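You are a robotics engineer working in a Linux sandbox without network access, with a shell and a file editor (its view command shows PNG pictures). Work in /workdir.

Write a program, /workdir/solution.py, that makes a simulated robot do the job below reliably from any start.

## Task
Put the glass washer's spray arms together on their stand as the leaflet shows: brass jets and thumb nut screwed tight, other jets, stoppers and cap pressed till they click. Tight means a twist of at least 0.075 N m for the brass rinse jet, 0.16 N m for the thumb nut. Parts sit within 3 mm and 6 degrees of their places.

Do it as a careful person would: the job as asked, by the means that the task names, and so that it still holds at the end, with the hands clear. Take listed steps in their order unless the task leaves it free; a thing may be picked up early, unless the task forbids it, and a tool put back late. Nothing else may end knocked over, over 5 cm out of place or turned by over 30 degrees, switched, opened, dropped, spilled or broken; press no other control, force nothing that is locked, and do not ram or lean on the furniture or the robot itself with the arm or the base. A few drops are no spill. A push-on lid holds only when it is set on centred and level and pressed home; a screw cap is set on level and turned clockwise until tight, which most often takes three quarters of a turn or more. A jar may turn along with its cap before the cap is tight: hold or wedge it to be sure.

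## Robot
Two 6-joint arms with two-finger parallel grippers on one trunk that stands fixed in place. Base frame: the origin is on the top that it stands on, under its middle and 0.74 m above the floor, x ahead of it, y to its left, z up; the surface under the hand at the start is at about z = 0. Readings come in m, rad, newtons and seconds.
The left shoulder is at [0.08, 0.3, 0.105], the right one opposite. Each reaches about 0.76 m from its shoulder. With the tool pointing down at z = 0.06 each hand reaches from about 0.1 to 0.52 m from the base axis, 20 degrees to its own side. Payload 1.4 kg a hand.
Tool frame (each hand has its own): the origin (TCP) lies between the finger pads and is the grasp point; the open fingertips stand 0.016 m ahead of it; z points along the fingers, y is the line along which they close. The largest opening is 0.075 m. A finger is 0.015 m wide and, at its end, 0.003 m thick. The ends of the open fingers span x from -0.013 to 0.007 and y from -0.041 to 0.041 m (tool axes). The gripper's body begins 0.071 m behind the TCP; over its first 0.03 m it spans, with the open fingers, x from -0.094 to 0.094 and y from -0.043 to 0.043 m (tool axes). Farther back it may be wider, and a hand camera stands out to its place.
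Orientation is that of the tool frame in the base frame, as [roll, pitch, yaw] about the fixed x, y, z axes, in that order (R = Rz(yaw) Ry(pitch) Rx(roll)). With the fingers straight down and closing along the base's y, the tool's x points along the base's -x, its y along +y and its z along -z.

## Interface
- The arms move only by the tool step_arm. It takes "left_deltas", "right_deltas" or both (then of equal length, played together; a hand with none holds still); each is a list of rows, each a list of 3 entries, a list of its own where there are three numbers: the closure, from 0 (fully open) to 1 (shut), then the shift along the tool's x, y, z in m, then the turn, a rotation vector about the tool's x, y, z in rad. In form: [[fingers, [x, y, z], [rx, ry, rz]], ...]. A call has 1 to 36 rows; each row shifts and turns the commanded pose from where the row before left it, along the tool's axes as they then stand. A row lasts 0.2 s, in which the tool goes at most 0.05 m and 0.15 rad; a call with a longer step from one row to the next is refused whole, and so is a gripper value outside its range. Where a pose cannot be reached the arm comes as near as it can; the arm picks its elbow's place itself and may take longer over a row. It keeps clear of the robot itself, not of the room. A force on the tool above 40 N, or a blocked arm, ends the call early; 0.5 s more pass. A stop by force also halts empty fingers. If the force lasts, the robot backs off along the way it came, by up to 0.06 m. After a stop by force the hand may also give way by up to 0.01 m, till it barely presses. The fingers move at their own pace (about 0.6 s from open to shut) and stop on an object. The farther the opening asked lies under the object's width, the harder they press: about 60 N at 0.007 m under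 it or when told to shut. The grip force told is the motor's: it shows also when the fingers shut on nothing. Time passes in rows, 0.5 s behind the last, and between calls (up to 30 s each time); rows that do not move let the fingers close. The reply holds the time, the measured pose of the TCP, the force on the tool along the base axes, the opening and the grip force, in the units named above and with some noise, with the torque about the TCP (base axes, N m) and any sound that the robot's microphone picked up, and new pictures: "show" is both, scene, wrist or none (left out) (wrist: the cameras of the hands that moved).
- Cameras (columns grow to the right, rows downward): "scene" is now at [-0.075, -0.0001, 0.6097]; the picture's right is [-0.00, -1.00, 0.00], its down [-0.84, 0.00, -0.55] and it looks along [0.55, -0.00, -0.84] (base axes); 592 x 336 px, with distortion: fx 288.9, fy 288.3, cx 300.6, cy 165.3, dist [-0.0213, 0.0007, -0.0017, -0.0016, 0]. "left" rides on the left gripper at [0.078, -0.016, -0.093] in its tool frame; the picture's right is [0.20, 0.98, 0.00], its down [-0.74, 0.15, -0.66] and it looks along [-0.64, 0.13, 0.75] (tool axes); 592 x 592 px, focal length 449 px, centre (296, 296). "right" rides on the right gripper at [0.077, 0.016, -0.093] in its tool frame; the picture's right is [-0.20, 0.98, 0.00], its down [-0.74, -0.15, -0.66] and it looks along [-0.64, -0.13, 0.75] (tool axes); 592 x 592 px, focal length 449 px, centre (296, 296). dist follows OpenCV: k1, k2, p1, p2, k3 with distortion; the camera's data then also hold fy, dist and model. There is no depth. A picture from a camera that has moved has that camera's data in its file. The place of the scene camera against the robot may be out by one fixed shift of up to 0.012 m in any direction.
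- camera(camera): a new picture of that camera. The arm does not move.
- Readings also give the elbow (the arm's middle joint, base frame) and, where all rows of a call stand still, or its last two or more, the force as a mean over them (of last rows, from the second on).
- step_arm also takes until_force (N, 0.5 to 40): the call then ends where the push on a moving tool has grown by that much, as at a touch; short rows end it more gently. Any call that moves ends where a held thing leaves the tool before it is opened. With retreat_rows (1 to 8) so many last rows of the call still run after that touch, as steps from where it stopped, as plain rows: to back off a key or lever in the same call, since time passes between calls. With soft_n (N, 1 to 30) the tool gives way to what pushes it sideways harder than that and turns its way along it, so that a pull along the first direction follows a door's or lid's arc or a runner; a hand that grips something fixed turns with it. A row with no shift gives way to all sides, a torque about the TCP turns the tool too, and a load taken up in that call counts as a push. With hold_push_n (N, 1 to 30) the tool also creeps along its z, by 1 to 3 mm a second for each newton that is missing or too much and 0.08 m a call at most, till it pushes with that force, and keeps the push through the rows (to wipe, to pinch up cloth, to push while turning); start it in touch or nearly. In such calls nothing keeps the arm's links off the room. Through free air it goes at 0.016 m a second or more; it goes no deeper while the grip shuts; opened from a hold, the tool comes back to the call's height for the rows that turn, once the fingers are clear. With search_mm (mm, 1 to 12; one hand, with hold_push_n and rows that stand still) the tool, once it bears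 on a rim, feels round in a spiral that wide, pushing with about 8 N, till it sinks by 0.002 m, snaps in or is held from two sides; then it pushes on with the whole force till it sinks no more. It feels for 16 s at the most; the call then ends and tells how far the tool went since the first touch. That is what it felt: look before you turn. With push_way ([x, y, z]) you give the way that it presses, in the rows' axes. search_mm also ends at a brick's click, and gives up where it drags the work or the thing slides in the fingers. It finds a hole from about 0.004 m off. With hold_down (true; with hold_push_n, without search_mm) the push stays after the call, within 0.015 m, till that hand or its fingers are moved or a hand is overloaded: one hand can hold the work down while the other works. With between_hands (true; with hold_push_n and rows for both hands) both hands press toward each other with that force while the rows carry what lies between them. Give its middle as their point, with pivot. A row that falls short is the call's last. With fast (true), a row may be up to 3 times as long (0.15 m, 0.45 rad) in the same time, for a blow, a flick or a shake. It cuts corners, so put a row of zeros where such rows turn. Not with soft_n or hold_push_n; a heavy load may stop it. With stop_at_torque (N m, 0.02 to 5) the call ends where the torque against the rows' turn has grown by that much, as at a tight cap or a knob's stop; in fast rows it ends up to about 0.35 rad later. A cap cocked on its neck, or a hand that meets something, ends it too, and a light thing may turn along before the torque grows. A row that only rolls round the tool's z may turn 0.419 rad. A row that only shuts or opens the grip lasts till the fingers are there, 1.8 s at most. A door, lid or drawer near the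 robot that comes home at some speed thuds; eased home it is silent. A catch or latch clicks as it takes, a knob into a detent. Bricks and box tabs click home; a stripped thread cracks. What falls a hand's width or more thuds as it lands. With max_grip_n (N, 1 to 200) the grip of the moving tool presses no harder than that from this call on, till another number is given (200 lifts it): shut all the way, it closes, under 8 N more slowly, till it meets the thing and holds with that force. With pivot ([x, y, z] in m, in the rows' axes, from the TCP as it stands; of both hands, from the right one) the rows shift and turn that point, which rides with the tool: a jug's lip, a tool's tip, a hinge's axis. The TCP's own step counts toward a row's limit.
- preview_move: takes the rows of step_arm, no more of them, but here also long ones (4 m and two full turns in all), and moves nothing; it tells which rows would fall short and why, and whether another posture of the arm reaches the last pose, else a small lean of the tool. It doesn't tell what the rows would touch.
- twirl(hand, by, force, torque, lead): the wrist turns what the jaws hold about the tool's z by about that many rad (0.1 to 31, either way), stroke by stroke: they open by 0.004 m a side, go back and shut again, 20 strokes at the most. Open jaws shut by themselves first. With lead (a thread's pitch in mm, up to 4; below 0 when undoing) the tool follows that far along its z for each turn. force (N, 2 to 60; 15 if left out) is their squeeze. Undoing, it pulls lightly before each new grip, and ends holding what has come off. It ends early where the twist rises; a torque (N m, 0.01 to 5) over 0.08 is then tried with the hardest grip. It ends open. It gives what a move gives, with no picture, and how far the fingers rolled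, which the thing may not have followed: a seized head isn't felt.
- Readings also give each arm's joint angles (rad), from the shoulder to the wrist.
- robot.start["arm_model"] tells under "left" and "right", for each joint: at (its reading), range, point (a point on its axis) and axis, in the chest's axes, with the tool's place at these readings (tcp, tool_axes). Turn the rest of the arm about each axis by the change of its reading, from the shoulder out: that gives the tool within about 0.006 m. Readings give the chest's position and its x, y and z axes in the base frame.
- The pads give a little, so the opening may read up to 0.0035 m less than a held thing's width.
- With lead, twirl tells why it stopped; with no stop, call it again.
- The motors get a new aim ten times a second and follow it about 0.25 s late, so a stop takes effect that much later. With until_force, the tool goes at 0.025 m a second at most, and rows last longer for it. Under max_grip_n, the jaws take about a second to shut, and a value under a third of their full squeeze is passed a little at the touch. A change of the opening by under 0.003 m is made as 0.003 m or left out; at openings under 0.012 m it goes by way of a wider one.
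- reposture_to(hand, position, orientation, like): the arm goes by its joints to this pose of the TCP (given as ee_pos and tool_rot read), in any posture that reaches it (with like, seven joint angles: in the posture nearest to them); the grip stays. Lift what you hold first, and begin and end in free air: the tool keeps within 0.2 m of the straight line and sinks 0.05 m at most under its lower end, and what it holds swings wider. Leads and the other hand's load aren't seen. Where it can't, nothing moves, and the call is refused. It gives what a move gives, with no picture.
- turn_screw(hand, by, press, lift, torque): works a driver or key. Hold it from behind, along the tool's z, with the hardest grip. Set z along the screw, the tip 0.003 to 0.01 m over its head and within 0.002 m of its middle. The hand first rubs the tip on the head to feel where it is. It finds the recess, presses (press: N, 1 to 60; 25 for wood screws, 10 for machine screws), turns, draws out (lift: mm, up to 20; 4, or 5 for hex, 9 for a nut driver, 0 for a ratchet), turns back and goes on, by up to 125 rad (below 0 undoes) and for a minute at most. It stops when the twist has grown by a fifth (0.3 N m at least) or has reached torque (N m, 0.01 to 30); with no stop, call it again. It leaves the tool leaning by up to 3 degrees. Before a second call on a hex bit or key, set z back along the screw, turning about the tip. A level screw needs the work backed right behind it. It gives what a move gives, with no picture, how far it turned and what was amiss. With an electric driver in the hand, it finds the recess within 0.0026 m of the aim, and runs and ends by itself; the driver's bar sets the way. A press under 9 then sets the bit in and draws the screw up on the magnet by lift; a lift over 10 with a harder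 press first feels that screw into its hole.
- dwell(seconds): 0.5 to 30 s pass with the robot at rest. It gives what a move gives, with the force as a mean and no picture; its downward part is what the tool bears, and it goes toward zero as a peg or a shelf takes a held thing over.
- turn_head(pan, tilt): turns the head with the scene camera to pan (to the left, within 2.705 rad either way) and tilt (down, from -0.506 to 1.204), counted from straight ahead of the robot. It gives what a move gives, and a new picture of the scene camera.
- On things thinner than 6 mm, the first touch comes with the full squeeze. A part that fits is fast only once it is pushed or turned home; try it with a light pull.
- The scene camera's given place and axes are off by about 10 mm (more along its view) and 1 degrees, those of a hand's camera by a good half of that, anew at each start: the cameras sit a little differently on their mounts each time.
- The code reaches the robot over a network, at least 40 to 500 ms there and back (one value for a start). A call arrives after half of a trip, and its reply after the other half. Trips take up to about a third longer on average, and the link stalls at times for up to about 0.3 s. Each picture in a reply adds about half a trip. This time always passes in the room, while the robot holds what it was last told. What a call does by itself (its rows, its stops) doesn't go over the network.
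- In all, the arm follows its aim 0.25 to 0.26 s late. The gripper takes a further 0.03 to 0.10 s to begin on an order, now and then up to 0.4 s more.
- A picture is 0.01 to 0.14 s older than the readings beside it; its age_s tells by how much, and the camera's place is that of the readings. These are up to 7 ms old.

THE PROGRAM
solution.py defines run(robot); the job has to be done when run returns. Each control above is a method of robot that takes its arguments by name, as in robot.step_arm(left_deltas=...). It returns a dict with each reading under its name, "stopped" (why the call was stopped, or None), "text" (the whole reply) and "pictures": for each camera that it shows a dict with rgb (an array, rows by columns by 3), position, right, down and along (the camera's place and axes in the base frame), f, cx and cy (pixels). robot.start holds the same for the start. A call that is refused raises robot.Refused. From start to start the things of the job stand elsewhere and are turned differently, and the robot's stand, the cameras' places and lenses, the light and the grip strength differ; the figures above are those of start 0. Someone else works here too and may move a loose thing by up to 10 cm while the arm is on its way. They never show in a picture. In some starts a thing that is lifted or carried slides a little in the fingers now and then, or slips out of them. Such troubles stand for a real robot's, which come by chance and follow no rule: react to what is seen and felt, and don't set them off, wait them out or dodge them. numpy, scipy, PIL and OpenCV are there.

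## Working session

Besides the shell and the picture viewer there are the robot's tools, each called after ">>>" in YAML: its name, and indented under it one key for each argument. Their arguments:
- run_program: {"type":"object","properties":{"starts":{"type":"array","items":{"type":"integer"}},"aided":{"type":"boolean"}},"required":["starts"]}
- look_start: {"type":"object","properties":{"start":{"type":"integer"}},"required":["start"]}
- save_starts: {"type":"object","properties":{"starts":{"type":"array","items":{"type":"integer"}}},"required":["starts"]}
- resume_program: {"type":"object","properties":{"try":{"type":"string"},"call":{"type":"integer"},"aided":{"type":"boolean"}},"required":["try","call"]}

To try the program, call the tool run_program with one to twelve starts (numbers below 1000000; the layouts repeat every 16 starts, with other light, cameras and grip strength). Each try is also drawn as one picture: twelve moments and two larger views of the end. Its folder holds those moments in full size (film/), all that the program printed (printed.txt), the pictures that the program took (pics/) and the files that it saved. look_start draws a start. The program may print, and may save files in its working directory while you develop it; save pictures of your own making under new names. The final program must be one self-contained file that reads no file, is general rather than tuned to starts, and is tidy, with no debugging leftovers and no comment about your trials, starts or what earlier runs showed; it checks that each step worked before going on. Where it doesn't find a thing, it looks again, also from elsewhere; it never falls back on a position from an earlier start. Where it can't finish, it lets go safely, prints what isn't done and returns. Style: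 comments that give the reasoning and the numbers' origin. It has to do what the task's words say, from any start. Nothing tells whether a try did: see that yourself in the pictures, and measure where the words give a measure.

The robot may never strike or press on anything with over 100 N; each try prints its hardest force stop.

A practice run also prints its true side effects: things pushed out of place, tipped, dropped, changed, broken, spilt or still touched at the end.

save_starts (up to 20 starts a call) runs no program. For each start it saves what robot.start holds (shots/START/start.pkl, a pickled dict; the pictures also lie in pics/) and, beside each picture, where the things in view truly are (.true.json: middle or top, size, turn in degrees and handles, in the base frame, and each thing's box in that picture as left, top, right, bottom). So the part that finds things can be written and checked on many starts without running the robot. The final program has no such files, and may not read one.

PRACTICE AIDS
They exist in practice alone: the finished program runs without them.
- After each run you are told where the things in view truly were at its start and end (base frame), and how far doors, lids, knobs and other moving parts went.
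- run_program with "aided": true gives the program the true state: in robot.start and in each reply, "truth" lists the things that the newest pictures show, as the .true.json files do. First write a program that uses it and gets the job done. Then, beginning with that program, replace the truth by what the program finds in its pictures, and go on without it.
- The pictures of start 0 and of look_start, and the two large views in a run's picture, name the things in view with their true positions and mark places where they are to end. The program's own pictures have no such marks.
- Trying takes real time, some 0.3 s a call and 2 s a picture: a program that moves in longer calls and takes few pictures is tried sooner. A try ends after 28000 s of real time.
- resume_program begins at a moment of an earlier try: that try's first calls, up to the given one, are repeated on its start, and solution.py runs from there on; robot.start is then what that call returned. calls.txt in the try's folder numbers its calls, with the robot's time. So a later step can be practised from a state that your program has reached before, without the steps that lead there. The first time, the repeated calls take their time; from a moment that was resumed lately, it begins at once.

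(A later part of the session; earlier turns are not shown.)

View /workdir/tmp/a.png

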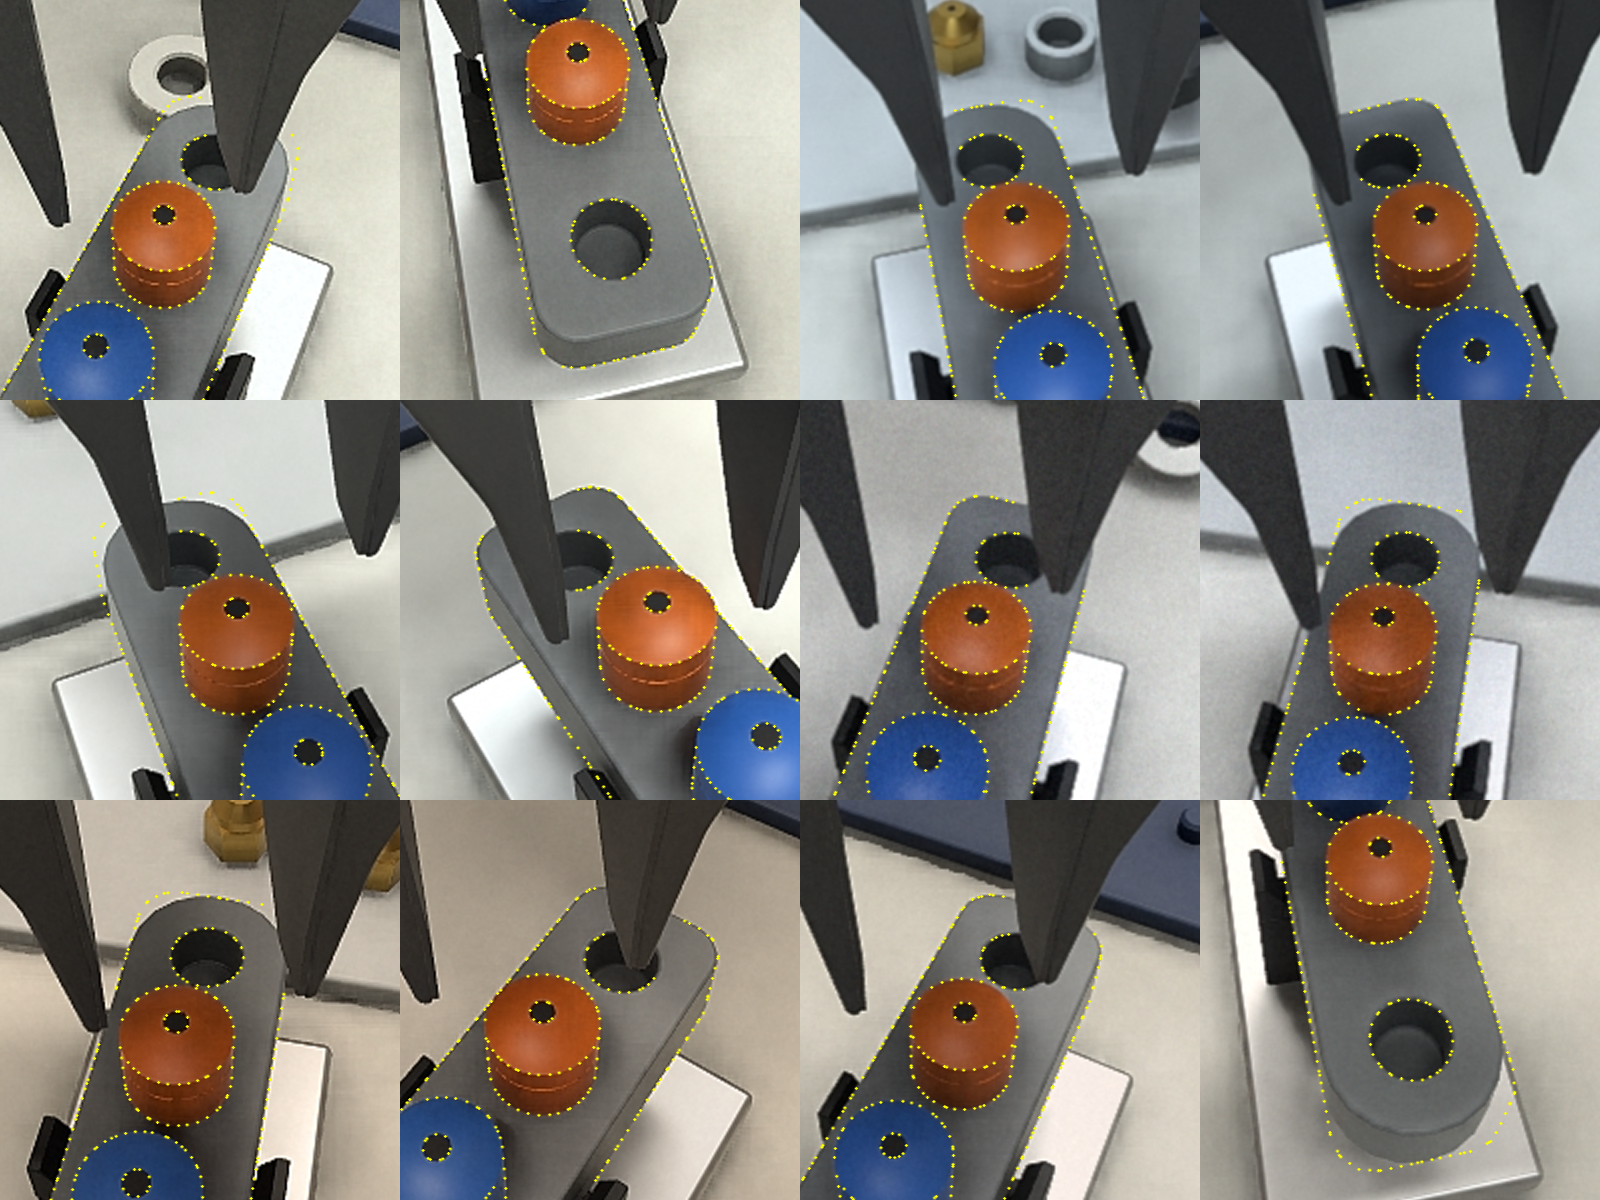

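```bash
cd /workdir; wc -l src/*; cat src/20_things.py
```

```text
   253 src/10_geometry.py
   128 src/20_things.py
   223 src/30_vision.py
    67 src/40_chain.py
   283 src/50_arm.py
   416 src/60_world.py
   173 src/70_hands.py
   202 src/75_plan.py
   412 src/80_job.py
  2157 total
# ---------------------------------------------------------------- the things, in mm as measured in close pictures

class Part(Body):
    """A kind of part. Its origin is the middle of its underside and z is its axis.

    width is what the fingers span and grips are the heights on the axis where the pads may take it. hue is
    the logarithm of red and of blue over green, and shade the range of the logarithm of its brightness over
    the table's. A shiny part is grey, or takes on the blue of its board. weight is in newtons, from the arm's sag.
    A two-way part is the same upside down.
    """

    def __init__(self, name, shapes, width, grips, hue=(0, 0), shade=(-3, 1), shiny=False, weight=0, two_way=False):
        super().__init__(shapes)
        self.two_way = two_way
        self.name, self.width, self.grips = name, width * MM, np.array(grips) * MM
        self.hue, self.hue_range = (np.array([-.15, .2]), .5) if shiny else (np.array(hue), .28)
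        self.shade, self.weight = shade, weight
        self.height = self.corners[:, 2].max()
        self.hull = box(*zip(self.corners.min(0) / MM, self.corners.max(0) / MM))


def collar(radius, height):
    """A piece that goes on the spindle, with its chamfered bore."""
    return Lathe([(8.3, 0), (radius, 0), (radius, height), (8.3, height), (7.45, height - .85), (7.45, .85)],
                 smooth=(0, 3))


def spray_arm(hub, length, width, rounding, bevel, under, top, nipple, nipples):
    """The shapes of an arm along x; length and width are halves, hub and nipple are (radius, top)."""
    plan = [(15, width)] + [(length - rounding * (1 - np.sin(a)), width - rounding * (1 - np.cos(a)))
                            for a in np.arange(4) * 30 * DEG]
    levels = (bevel, under), (0, under + bevel), (0, top - bevel), (bevel, top)
    r, z = nipple
    shapes = [collar(*hub)]
    for end in 1, -1:
        shapes.append(Block([(end * (x - inset), side * (y - inset), level)
                             for x, y in plan for side in (1, -1) for inset, level in levels], plain=True))
        shapes += [Lathe([(0, top), (r, top), (r, z - 1.5), (r - 1.5, z), (.55 * r, z), (0, z)], (end * x, 0, 0), (1, 2))
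                   for x in nipples]
    return shapes


def fork(across, outer, inner, seat, top, at):
    """The two tapered ears of one of the stand's forks, `at` from the spindle; they part along x or along y."""
    ear = (inner, seat), (outer, seat), (outer, top), (outer - 1, top), (inner, top - 5)
    return [Block([((side * u, at + d) if across == 'x' else (at + d, side * u)) + (z,)
                   for u, z in ear for d in (-4.6, 4.6)], plain=True) for side in (1, -1)]


def stand_shapes():
    """The low forks lie on x and the tall ones on y."""
    shapes = [box((-145, 145), (-28, 28), (0, 8)),
              Lathe([(0, 8), (15.5, 8), (15.5, 26.4), (7, 26.4), (7, 122.2), (5.5, 123.7), (3.9, 123.7), (3.9, 147),
                     (2.9, 148), (0, 148)])]
    for end in 1, -1:
        low, tall = end * 92.2 + np.array([-4.6, 4.6]), end * 85.3 + np.array([-4.6, 4.6])
        shapes += [box((-27, 27), (end * 28, end * 135), (0, 8)), box(low, (-20.2, 20.2), (8, 38.3), True),
                   box((-7.5, 7.5), tall, (8, 91.9), True), box((-13.2, 13.2), tall, (91.9, 96.8), True)]
        shapes += fork('y', 20.2, 16, 38.3, 49.6, end * 92.2) + fork('x', 13.2, 9, 96.8, 107.6, end * 85.3)
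    return shapes


def arm_board_shapes():
    """Four pegs, and two cradles for each arm."""
    shapes = [tube(4.9, 8, 13.4, at=(x, -95.3, 0)) for x in (101, 25, -40, -105)]
    for x, (y, half) in itertools.product((-88.5, 88.5), ((80.5, 19.2), (-10, 12.4))):
        shapes.append(box((x - 3.4, x + 3.4), (y - half, y + half), (8, 19.7), True))
        shapes += [box((x - 3.4, x + 3.4), (y + side * half, y + side * (half - 2.6)), (19.7, 25), True)
                   for side in (1, -1)]
    return shapes


def rounded(half_x, half_y, radius, z):
    turn = np.arange(4) * 30 * DEG
    quarter = np.c_[half_x - radius * (1 - np.cos(turn)), half_y - radius * (1 - np.sin(turn)), np.full(4, z)]
    half = np.vstack([quarter, quarter[::-1] * [-1, 1, 1]])
    return np.vstack([half, half * [-1, -1, 1], half[:1]])


JET_SHAPES = [Lathe([(0, 9.5), (5.3, 9.5), (5.3, 1.1), (6.3, 0), (9, 0), (9, 13.6), (1.9, 16.8), (0, 16.8)])]
BLUE_JET = Part('blue jet', JET_SHAPES, 18, (7.5, 9.5), (-.4, .52))
ORANGE_JET = Part('orange jet', JET_SHAPES, 18, (7.5, 9.5), (.6, -.57))
CAP = Part('red cap', [Lathe([(0, 9), (4.5, 9), (4.5, 0), (9, 0), (9, 12.5), (6.25, 14.8), (0, 16)], smooth=(5,))],
           18, (7.5, 9.5), (1, -.08))
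STOPPER = Part('stopper', [Lathe([(0, 0), (4.5, 0), (5.9, 1.4), (5.9, 9), (11, 9), (11, 20), (9.5, 21.5), (0, 21.5)],
                                 smooth=(2,))], 22, (13.5, 16.5, 18), shade=(-4, -.7))
BRASS_JET = Part('brass jet', [Block([9.8 * heading(a) + z * UP for a in np.arange(6) * 60 * DEG for z in (0, 10.9)]),
                               Lathe([(0, 10.9), (7.7, 10.9), (7.7, 14), (4, 18), (1, 18), (1, 14), (0, 14)],
                                     smooth=(2,)),
                               Lathe([(0, 0), (4.5, 0), (4.5, .1), (0, .1)])], 17, (7.5, 9), (.2, -.55))
RING = Part('ring', [collar(16, 8.8)], 32, (7, 8.5, 10), shade=(-.7, 1), two_way=True)
SLEEVE = Part('sleeve', [collar(13.55, 22)], 27, (8, 11, 14), shiny=True, weight=.5, two_way=True)
NUT = Part('thumb nut', [Lathe([(5.2, 0), (16.4, 0), (16.4, 14), (5.2, 14), (4.2, 13), (4.2, 1)], smooth=(0, 3))],
           33, (7.5, 9.5), shiny=True, weight=.5, two_way=True)
NUT.ribs = .5 * MM
# The turns of each thread, the twist asked for (N m), and a squeeze (N) at which the pads slip at about twice that.
THREADS = {BRASS_JET: (3, .075, 25), NUT: (6, .16, 35)}
WASH_NIPPLES, RINSE_NIPPLES, END_HOLE = (52, 78, 104), (58, 112), 130
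WASH_ARM = Part('wash arm', spray_arm((21, 25.5), 145.2, 15, 13.7, 1.2, 1, 17.8, (5, 26.8), WASH_NIPPLES)
                + [Wire(6.7 * heading(np.arange(19) * 20 * DEG) + [x, 0, 17.8]) for x in (END_HOLE, -END_HOLE)],
                42, (12, 17, 21), weight=1.4)
RINSE_ARM = Part('rinse arm', spray_arm((16.9, 18.2), 127, 7.8, 3, 2.9, 1.7, 16.6, (3.85, 25), RINSE_NIPPLES),
                 34, (9, 12, 15), weight=1.2)
STAND, SPINDLE_SHOULDER, SPINDLE_TOP = Body(stand_shapes()), 123.7, 148
BOARD_HALF, FOOT_HALVES, BOARD_TOP = np.array([.15, .13]), np.array([[.145, .028], [.027, .135]]), 8 * MM
BOARD = box((-150, 150), (-130, 130), (0, 8), True)
ARM_FIXTURES = Body(arm_board_shapes())
JET_FIXTURES = Body([tube(10.4, 8, 18.5, 6.7, (-104.8, y, 0)) for y in (30.2, 90.4)])
ARM_BOARD, JET_BOARD = (Body([BOARD] + fixtures.shapes, 20 * MM) for fixtures in (ARM_FIXTURES, JET_FIXTURES))
TUB = Body([Block(np.vstack([rounded(145, 110, 15, 85), rounded(130, 97, 15, 0)]))], 10 * MM)
LEAFLET = Body([Block([(x + d, y, z) for x, z in ((0, 1), (136, 270)) for y in (-211, 211) for d in (0, 1)]),
                Wire([(4, -200, 10), (4, 200, 10)])], 12 * MM)

# A finger in the tool's axes, with y counted from its pad. It is flat towards +x and flares out towards -x.
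FINGER = [[(x, y, z) for xs, thick, z in levels for x in xs for y in (0, thick)] for levels in (
    (((-4, 7), 2.8, 16), ((-30, 7), 7.6, -11)), (((-30, 7), 7.6, -11), ((-62, 7), 22, -45)),
    (((-90, 7), 24, -45), ((-90, 7), 24, -67)))]
FINGERS = [Body([Block(np.array(piece) * [1, side, 1]) for piece in FINGER], 20 * MM) for side in (1, -1)]
FINGER_BACK = [(7, 0, 16), (-3.96, 0, 16), (-16.57, .11, 2.42), (-51.83, 2.49, -36)]
FINGER_SIDE = [(7, 0, 16), (7, 2.8, 16), (7, 7.58, -11.16), (7, 23.28, -49)]
RAIL = Body([box((-89, 7), (-44, 44), (-86, -58))], 20 * MM)
MOTOR = Block([31 * heading(a) + [-44, 0, z] for a in np.arange(8) * 45 * DEG for z in (-86, -205)])
WRIST = Block([45 * heading(a) + [-44, 0, z] for a in np.arange(8) * 45 * DEG for z in (-135, -275)])
# Where the robot won't take its own hands, as preview_move tells: about the head's post and each arm's foot and plate.
ROBOT = Body([tube(60, 0, 400)] + [shape for y in (300, -300) for shape in (
    tube(64, 0, 151, at=(60, y, 0)), box((30, 107), (y - 112, y + 112), (0, 52)))], 10 * MM)
```

```bash
cd /workdir; cat src/80_job.py
```

```text
# ---------------------------------------------------------------- the job

class Unfinished(Exception):
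    """A part could not be put in its place."""


class Job(Hands):
    def __init__(self, robot):
        super().__init__(robot)
        self.planner = self.trying = self.stuck = None
        self.last_seen, self.screwed, self.done = {}, 0, []

    def grasp_for(self, arm, thing, after):
        """The best tool pose on a part, given what each hold costs later. The present attitude is a little preferred."""
        poses = thing.pose @ holds(thing.kind)[2]
        cost = self.planner.taking(arm, thing) + after + .4 * norm(offset(poses, arm.pose)[..., 3:], axis=-1)
        if not np.isfinite(cost.min()):
            raise Setback(f'no hold on the {thing.kind.name} will do')
        best = np.unravel_index(cost.argmin(), cost.shape)
        self.trying = arm, poses[best]
        return holds(thing.kind)[2][best]

    def look_at(self, arm, thing):
        """The part as it turns out to lie in a new picture."""
        view = self.look(arm, thing.middle)
        found = [other for other in self.world.loose(thing.kind) if norm(other.middle - thing.middle) < .025
                 and other in view.fits and view.fits[other].score > (.33 if other.kind.long or other.kind is SLEEVE else .42)]
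        if not found:
            if thing in self.world.slots and (self.world.in_view(view, thing) > .5 or not thing.score):
                self.world.forget(thing)
            raise Setback(f'no {thing.kind.name} shows there')
        found = min(found, key=lambda other: norm(other.middle - thing.middle))
        if found is not thing and found.pose[:3, 2] @ thing.pose[:3, 2] < .95:
            self.trying = None
            raise Setback(f'the {thing.kind.name} lies otherwise')
        return found

    def pick(self, arm, thing, after):
        kind = thing.kind

        def over(height):
            """The grasp, raised till the pads are that far above the part, or above the spindle that it is on."""
            top = thing.dots[norm(thing.dots - thing.middle, axis=1) < .03, 2].max()
            if self.on_spindle(thing.pose):
                top, height = SPINDLE_TOP * MM, height / 2
            return raised(thing.pose @ hold, top + height - apply(thing.pose @ hold, PAD)[2])

        hold, self.last_seen[kind] = self.grasp_for(arm, thing, after), thing.middle
        for height in .03, .022, .022:
            self.travel(arm, over(height), kind.width + ROOM)
            say('arrived', (offset(arm.pose, over(height)) * SC).round(1))
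            thing = self.look_at(arm, thing)
            hold = self.grasp_for(arm, thing, after)
            miss = offset(over(height), arm.pose)
            if norm(miss[:2]) < 10 * MM and norm(miss[3:]) < .3:
                break
        goal = thing.pose @ hold
        self.world.forget(thing)
        arm.move(over(.013), raised(goal, .5 * MM), pace=.01)
        arm.settle(apply(goal, PAD), PAD, 2.2 * MM, 1.5 * MM)
        say('at grasp', desc(thing), (offset(arm.pose, goal) * SC).round(1))
        arm.grip(0)
        say('width', arm.width, arm.reply[arm.hand + '_grip_force'])
        if not -4.5 * MM < arm.width - kind.width < 3 * MM:
            raise Setback(f'the fingers missed the {kind.name}')
        # The pads centre the part and turn its axis square to them.
        held = inv(arm.pose) @ thing.pose
        square = rot(np.cross(held[:3, 2], unit(held[:3, 2] * [1, 0, 1]))) @ held[:3, :3]
        arm.held = Thing(kind, frame(square, apply(held, kind.grips[0] * UP) * [1, 0, 1] - kind.grips[0] * square[:, 2]))
        arm.held.doubt = spread((1, .15, 1), (.7, 3, 1 if kind.long else 8))

    def fetch(self, seat):
        """Picks up a part for this seat, and returns where to put it next."""
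        known = functools.partial(self.world.loose, seat.kind)
        if not known():
            self.survey()
        if not known() and seat.kind in self.last_seen:
            self.explore(known, self.last_seen[seat.kind], 6)
        if not known() and not self.explore(known):
            raise Setback(f'no {seat.kind.name} is to be seen')
        things, self.stuck = [self.stuck] if self.stuck in known() else known(), None
        thing, cost, arm, after, goal = self.planner.choose(things, seat)
        say('plan', desc(thing), '%.1f' % cost, arm and arm.hand, goal and goal.how)
        shove = cost > AWKWARD and thing.score > .3 and not seat.kind.long and self.planner.shoving(thing)
        if shove:
            self.shove(thing, *shove)
            raise Setback(f'the {seat.kind.name} is hard to get at')
        if not arm:  # it, or what seems to be in the way, may have been seen wrongly
            self.explore(lambda: False, thing.middle, 2)
            raise Setback(f'no hold on a {seat.kind.name} will do')
        self.pick(arm, thing, after)
        return goal

    def shove(self, thing, arm, first, shift):
        """Pushes a part along the table with the finger tips."""
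        self.trying, before = (arm, first), thing.middle
        say('shove', arm.hand, (shift * 1000).round(), first[:3, 0], first[:3, 2])
        fork, hidden = FORK * thing.kind.width, first[:3, 0] @ shift < 0  # by the fingers, unless they are open
        self.travel(arm, raised(first, .035), thing.kind.width + ROOM if hidden else fork)
        thing = self.look_at(arm, thing)
        first = nudge(first, np.r_[(thing.middle - before)[:2], 0, 0, 0, 0])
        arm.grip(fork)
        arm.move(raised(first, .012), first, pace=.008)
        arm.settle(apply(first, PAD), PAD, 2.5 * MM, 1.5 * MM)
        say('behind', (offset(arm.pose, first) * SC).round(1))
        self.trying = None
        self.world.forget(thing)
        self.last_seen[thing.kind] = thing.middle + shift
        arm.move(nudge(first, np.r_[shift, 0, 0, 0]), pace=.006)
        say('shoved', (offset(arm.pose, nudge(first, np.r_[shift, 0, 0, 0])) * SC).round(1))
        self.back_off(arm)
        arm.grip(.075)

    def aim(self, arm, seat, turn, rise):
        """The tool pose that has the held part this far above its seat, turned so about its axis."""
        return raised(seat.pose @ frame(rot(np.multiply.outer(turn, UP))), rise) @ inv(arm.held.pose)

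    def short_of(self, arm, seat):
        """How far the held part still is above its seat."""
        return (arm.pose @ arm.held.pose - seat.pose)[2, 3]

    def best_turn(self, arm, seat):
        """The cost of putting the held part on this seat, its turn there, and the height at which to let go."""
        turns = np.array([0, np.pi]) if seat.kind.long else np.arange(48) * 7.5 * DEG
        cost, rises = self.planner.putting(arm, seat, self.aim(arm, seat, turns, 0))
        return cost.min(), turns[cost.argmin()], rises[cost.argmin()]

    def bring(self, arm, seat):
        """Brings the held part over its seat. Returns its turn there and the height at which to let go."""
        for surveyed in False, True:
            cost, turn, rise = self.best_turn(arm, seat)
            if not np.isfinite(cost):
                raise Setback('this hold will not do')
            self.trying = arm, self.aim(arm, seat, turn, 0)
            self.travel(arm, self.aim(arm, seat, turn, seat.clear + HOVER))
            say('arrived', (offset(arm.pose, self.aim(arm, seat, turn, seat.clear + HOVER)) * SC).round(1), 'cost %.2f rise %d' % (cost, rise * 1000))
            axis, fits = arm.held.pose[:3, 2], self.look(arm).fits
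            if axis @ arm.held.pose[:3, 2] < np.cos(20 * DEG):
                raise Setback(f'the {seat.kind.name} has turned in the fingers')
            if surveyed or any(fits[host].score > .38 and fits[host].all_round > .15
                               for host in (self.world.stand, seat.host) if host in fits):
                return turn, rise
            self.survey()

    def over_tip(self, arm, seat, turn):
        """Lowers the held part a little way over the spindle's tip: too little to press hard if it is caught on top."""
        arm.move(self.aim(arm, seat, turn, seat.clear + 5 * MM), pace=.008)
        arm.settle(apply(seat.pose, (seat.clear + 5 * MM) * UP), arm.held.pose[:3, 3], 2 * MM, 3 * MM, 2)
        arm.move(self.aim(arm, seat, turn, seat.clear - 12 * MM), pace=.008)
        say('over tip', (offset(arm.pose, self.aim(arm, seat, turn, seat.clear)) * SC).round(1))
        if self.short_of(arm, seat) > seat.clear - 4 * MM:
            raise Setback(f'the {seat.kind.name} misses the spindle')

    def thread_in(self, arm, seat, turn, rise, push=0):
        """Lines the held part up just over its seat and lowers it till it is that far above it. Returns its turn."""
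        gap = 3 * MM
        arm.move(self.aim(arm, seat, turn, seat.depth + gap), pace=.008)
        for _ in range(3):
            # The shoulder alone closes the gap, on a slightly slanting arc.
            point = arm.held.pose[:3, 3]
            rate = (lever(arm.pose[:3, :3] @ point) @ arm.chain.rates(arm.q)[1])[:3, 1]
            arm.settle(apply(seat.pose, seat.depth * UP) + rate / rate[2] * gap, point, .75 * MM, 1.5 * MM)
            self.look(arm)
            miss = apply(arm.pose, arm.held.pose[:3, 3]) - apply(seat.pose, seat.depth * UP)
            say('miss', (miss - rate / rate[2] * miss[2])[:2] * 1000, '%.1f' % (miss[2] * 1000))
            if norm(miss - rate / rate[2] * miss[2]) < 1.1 * MM:
                break
        inside = arm.angles - np.eye(6)[1] * (miss[2] + 2 * MM) / rate[2]
        arm.go([inside, *arm.way(arm.pose_at(inside), self.aim(arm, seat, turn, rise))], .005, free=False, push=push)
        say('down', (offset(arm.pose, self.aim(arm, seat, turn, 0)) * SC).round(1))
        if self.short_of(arm, seat) > seat.depth - 2.5 * MM and not seat.kind.long:
            turn -= self.turn_on(arm, seat, turn, 60 * DEG, 6)  # with all joints moving, a chamfer can steer the hand
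        if self.short_of(arm, seat) > seat.depth - 2.5 * MM:
            raise Setback(f'the {seat.kind.name} does not go on')
        return turn

    def turn_on(self, arm, seat, turn, angle, push):
        """Pushes the held part down and turns it clockwise by as much of the angle as the hold allows."""
        angles = np.arange(0, angle + .1, .1)
        poses = self.aim(arm, seat, turn - angles, self.short_of(arm, seat))
        cost = self.planner.stroking(arm, seat, poses, self.world.obstacles(seat.pose[:3, 3]))[0]
        last = np.cumprod(np.isfinite(cost)).sum() - 2
        if last < 2 or arm.follow(arm.angles_for(poses[1:last + 1]), .04, free=False, push=push):
            return 0
        say('turned on', last * 6, (offset(arm.pose, self.aim(arm, seat, turn - angles[last], 0)) * SC).round(1))
        return angles[last]

    def let_go(self, arm, seat, turn, away=None):
        """Leaves the part on its seat, and checks that it isn't caught higher up."""
        world, thing = self.world, Thing(seat.kind, seat.pose @ frame(rot(turn * UP)))
        if seat.how == 'screw':
            thing.pose = raised(thing.pose, self.short_of(arm, seat))
        arm.let_go(.8 * ROOM)
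        world.loosen(world.stand, spread((1, 1, 0), (0, 0, .4)))
        world.attach(thing, seat.host, spread((.3, .3, 1), (.4, .4, .6)))
        self.back_off(arm, away)
        view = self.look(arm)
        score = view.fits[thing].score if thing in view.fits else 0
        say('placed', 'z %.1f' % (1000 * (inv(world.stand.pose) @ thing.pose)[2, 3]), '%.2f' % score)
        if seat.how == 'slip':
            doubt, others = spread((.7, .7, 2), 2), world.in_front(view, thing.middle, seat.kind.radius, thing)
            fit = max((view.find(seat.kind, raised(thing.pose, height), doubt, 4, others)
                       for height in np.arange(5 * MM, seat.depth + 4 * MM, 5 * MM)), key=lambda fit: fit.score)
            say('higher', '%.1f %.2f' % (1000 * (fit.pose - seat.pose)[2, 3], fit.score))
            if fit.score > max(score + .15, .5) and (fit.pose - seat.pose)[2, 3] > 3 * MM:
                world.forget(thing)
                self.stuck = world.enter(Thing(seat.kind, fit.pose), doubt)
                raise Setback(f'the {seat.kind.name} is caught above its place')
        return thing

    @staticmethod
    def back_off(arm, away=None):
        """Takes the open hand straight up from a part, as far as the arm can."""
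        path = arm.angles_for(raised(arm.pose, np.linspace(0, .025, 6)[1:]) if away is None else
                              nudge(arm.pose, np.outer(np.linspace(0, 1, 12)[1:], offset(away, arm.pose))))
        path = path[np.cumprod(arm.chain.slack(path) > .012) > 0]
        if len(path):
            arm.follow(path)

    def rest(self, arm, seat):
        """Sets the part down on the table, to be taken anew."""
        cost, goal, pose = self.planner.setting_down(arm, seat)
        if not np.isfinite(cost):
            raise Setback('this hold will not do')
        self.trying = arm, goal
        self.travel(arm, raised(goal, HOVER))
        self.look(arm)
        arm.move(arm.grounded(goal), pace=.005, free=False, push=2)
        say('down', (offset(arm.pose, goal) * SC).round(1), 'cost %.2f tilt %d' % (cost, np.degrees(np.arccos((arm.pose @ arm.held.pose)[2, 2]))))
        arm.let_go(ROOM)
        self.last_seen[seat.kind] = self.world.enter(Thing(seat.kind, pose), spread((3, 3, .5), (1, 1, 8))).middle
        self.back_off(arm)
        self.look(arm, pose[:3, 3])

    def slip(self, arm, seat):
        """Slips the part over the spindle, whose shoulder is the narrow place."""
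        turn, rise = self.bring(arm, seat)
        top = arm.pose
        self.over_tip(arm, seat, turn)
        turn = self.thread_in(arm, seat, turn, max(rise, seat.depth - 9 * MM))
        if self.short_of(arm, seat) > rise + 3 * MM:
            arm.move(self.aim(arm, seat, turn, rise), pace=.008, free=False)
            say('down', (offset(arm.pose, self.aim(arm, seat, turn, 0)) * SC).round(1))
        return self.let_go(arm, seat, turn, raised(top, -5 * MM))

    def press(self, arm, seat):
        """Presses the part home, harder each time up to the 30 N that a push fit may need, till it clicks."""
        turn, _ = self.bring(arm, seat)
        arm.heard = ''
        turn = self.thread_in(arm, seat, turn, 0)
        slack = arm.command
        for force in 22, 30, 36:
            if 'snap' not in arm.heard:
                arm.play_rows(arm.rows_through(slack + np.outer([.5, 1, 1, 1, .5, 0], arm.load(force))))
                say('pressed', force, '%.1f' % (self.short_of(arm, seat) * 1000), arm.heard)
        if 'snap' not in arm.heard:
            raise Setback(f'the {seat.kind.name} does not click')
        return self.let_go(arm, seat, turn)

    def screw(self, arm, seat):
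        """Sets the part on its thread, and starts it with up to half a turn."""
        turn = self.thread_in(arm, seat, self.bring(arm, seat)[0], 3 * MM, 4)
        self.screwed = self.turn_on(arm, seat, turn, np.pi, 3)
        return self.let_go(arm, seat, turn - self.screwed)

    @staticmethod
    def swing(arm, seat, pose, first, last):
        """The joint angles as a pose of the tool goes clockwise about a seat's axis, from one angle to another."""
        turns = np.linspace(first, last, int(abs(last - first) / .1) + 2)[1:]
        return arm.angles_for(seat.pose @ frame(rot(np.outer(-turns, UP))) @ inv(seat.pose) @ pose)

    def stroke(self, arm, seat, sweep):
        """Grips the part, turns it and lets go. Tells whether it was tight.

        The pads slip before the thread can take harm. Near its end the turn goes by steps, each with a check: the
        twist read is the true one plus up to 0.1 N m of friction, and a tight hexagon pries the fingers apart.
        """
        turns, tight, squeeze = THREADS[seat.kind]
        arm.grip(0, squeeze)
        try:
            if abs(arm.width - seat.kind.width) > 4 * MM:
                raise Setback(f'the fingers missed the {seat.kind.name}')
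            pose, narrowest, done = arm.pose, arm.width, 0
            arm.held = Thing(seat.kind, inv(pose) @ seat.pose)
            while done < sweep - .01:
                slack = (turns - .2) * 2 * np.pi - self.screwed
                step = min(sweep - done, max(slack, 20 * DEG))
                arm.go(self.swing(arm, seat, pose, done, done + step), .04, free=False, push=3 * (self.screwed < 4), twist=.3)
                done, self.screwed, narrowest = done + step, self.screwed + step, min(narrowest, arm.width)
                say('turned %.2f' % (self.screwed / 2 / np.pi), (offset(arm.pose @ arm.held.pose, seat.pose) * SC).round(1), 'T', arm.torque, arm.width, arm.reply[arm.hand + '_grip_force'])
                if slack < .5 and (arm.torque[2] > tight + .13 or arm.width > narrowest + 1.3 * MM):
                    return True
        finally:
            arm.let_go(ROOM)

    def tighten(self, thing, seat):
        arm, start, sweep = self.planner.strokes(thing, seat)
        say('strokes', arm.hand, '%.1f' % sweep, start[:3, 2])
        self.trying, place = (arm, start), inv(seat.pose) @ start
        self.travel(arm, raised(start, .022), seat.kind.width + ROOM)
        self.look(arm)
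        start = seat.pose @ place
        arm.move(raised(start, .013), start, pace=.01)
        self.world.loosen(thing, spread((0, 0, 4), (0, 0, 30)))
        while self.screwed < (THREADS[seat.kind][0] + 3) * 2 * np.pi:
            arm.settle(apply(start, PAD), PAD, 1.5 * MM, 1.5 * MM)
            if self.stroke(arm, seat, sweep):
                thing.pose = frame(thing.pose[:3, :3], seat.pose[:3, 3])
                self.world.loosen(self.world.stand, spread((1, 1, 0), (0, 0, 1)))
                self.back_off(arm)
                self.look(arm)
                return say('home', desc(thing), (offset(thing.pose, seat.pose) * SC).round(1))
            arm.go(self.swing(arm, seat, start, sweep, 0), .04, fast=True)
        raise Unfinished(f'the {seat.kind.name} does not come tight')

    def recover(self):
        """Keeps a part that is still held. An empty hand opens, backs off and looks what has become of its part."""
        arm = self.busy
        if self.trying:
            self.planner.failures.append(self.trying)
        if arm.held and arm.width > arm.held.kind.width - 6 * MM:
            return
        lost, place = arm.held, apply(arm.pose, PAD)
        if arm.opening == 0:
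            arm.let_go(2 * ROOM)
        if place[2] < .03 or lost:
            self.back_off(arm)
        self.look(arm, place, 1)
        if lost:
            self.last_seen[lost.kind] = place * [1, 1, 0]
            self.survey()

    def mount(self, seat):
        """Gets one part onto this seat, by way of rests if need be. A hold that fails three times is given up."""
        goal, thing, tries, trouble = seat, None, 0, None
        for _ in range(30):
            try:
                self.trying = None
                if not thing:
                    if not self.busy.held:
                        goal, tries = self.fetch(seat), 0
                    tries += 1
                    if tries > 3:
                        goal = self.rest_for(self.busy)
                    thing = getattr(self, goal.how)(self.busy, goal)
                if thing and seat.how == 'screw':
                    self.tighten(thing, seat)
                if thing:
                    self.done.append(seat.kind)
                    save(self, seat.kind.name)
                    return thing
            except (Setback, self.robot.Refused) as setback:
                say('SETBACK', setback)
                trouble = setback
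                self.recover()
        raise Unfinished(trouble)

    def rest_for(self, arm):
        """The rest that suits the present hold best; an upright one is preferred."""
        rests = self.planner.rests(arm.held.kind)
        return min(rests, key=lambda rest: self.planner.setting_down(arm, rest)[0] + 2 * (rest is not rests[0]))

    def assemble(self):
        """The leaflet's steps in their order. The heights (mm) are those of the collar, the forks and the nipples."""
        self.begin()
        self.planner, stand = Planner(self.world), self.world.stand

        def on_spindle(kind, z, turn=0):
            return self.mount(Seat(kind, 'slip', stand, (0, 0, z), SPINDLE_SHOULDER - z, SPINDLE_TOP - z, rot(turn * UP)))

        def in_pairs(kind, how, host, x, z, depth):
            for end in 1, -1:
                self.mount(Seat(kind, how, host, (end * x, 0, z), depth, depth))

        on_spindle(RING, 26.8)
        wash_arm = on_spindle(WASH_ARM, 37.8)
        for kind, x in zip((BLUE_JET, BLUE_JET, ORANGE_JET), WASH_NIPPLES):
            in_pairs(kind, 'press', wash_arm, x, 18.2, 8.6)
        in_pairs(STOPPER, 'press', wash_arm, END_HOLE, 8.8, 9)
        on_spindle(SLEEVE, 63)
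        on_spindle(RING, 85.8)
        rinse_arm = on_spindle(RINSE_ARM, 94.3, np.pi / 2)
        for x in RINSE_NIPPLES:
            in_pairs(BRASS_JET, 'screw', rinse_arm, x, 16.8, 8)
        on_spindle(RING, 113.3)
        self.mount(Seat(NUT, 'screw', stand, (0, 0, SPINDLE_SHOULDER), *[SPINDLE_TOP - SPINDLE_SHOULDER] * 2))
        self.mount(Seat(CAP, 'press', stand, (0, 0, SPINDLE_TOP - 9), 9, 9))

    def leave(self):
        """Sets down what is still held, and takes the hand out of the way."""
        arm = self.busy
        for _ in range(3):
            with contextlib.suppress(Setback, self.robot.Refused):
                if arm.held:
                    self.rest(arm, self.rest_for(arm))
                return self.travel(arm, PARKED)


def run(robot):
    job = Job(robot)
    try:
        job.assemble()
    except (Unfinished, Setback, robot.Refused) as trouble:
        left = [f'{count - job.done.count(kind)} {kind.name}' for kind, count in INVENTORY.items()
                if job.done.count(kind) < count]
        print(f'Not finished: {trouble}. Not in place: {", ".join(left)}.')
    else:
        print('All parts are in place, clicked in or screwed tight.')
    if job.busy:
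        job.leave()
```

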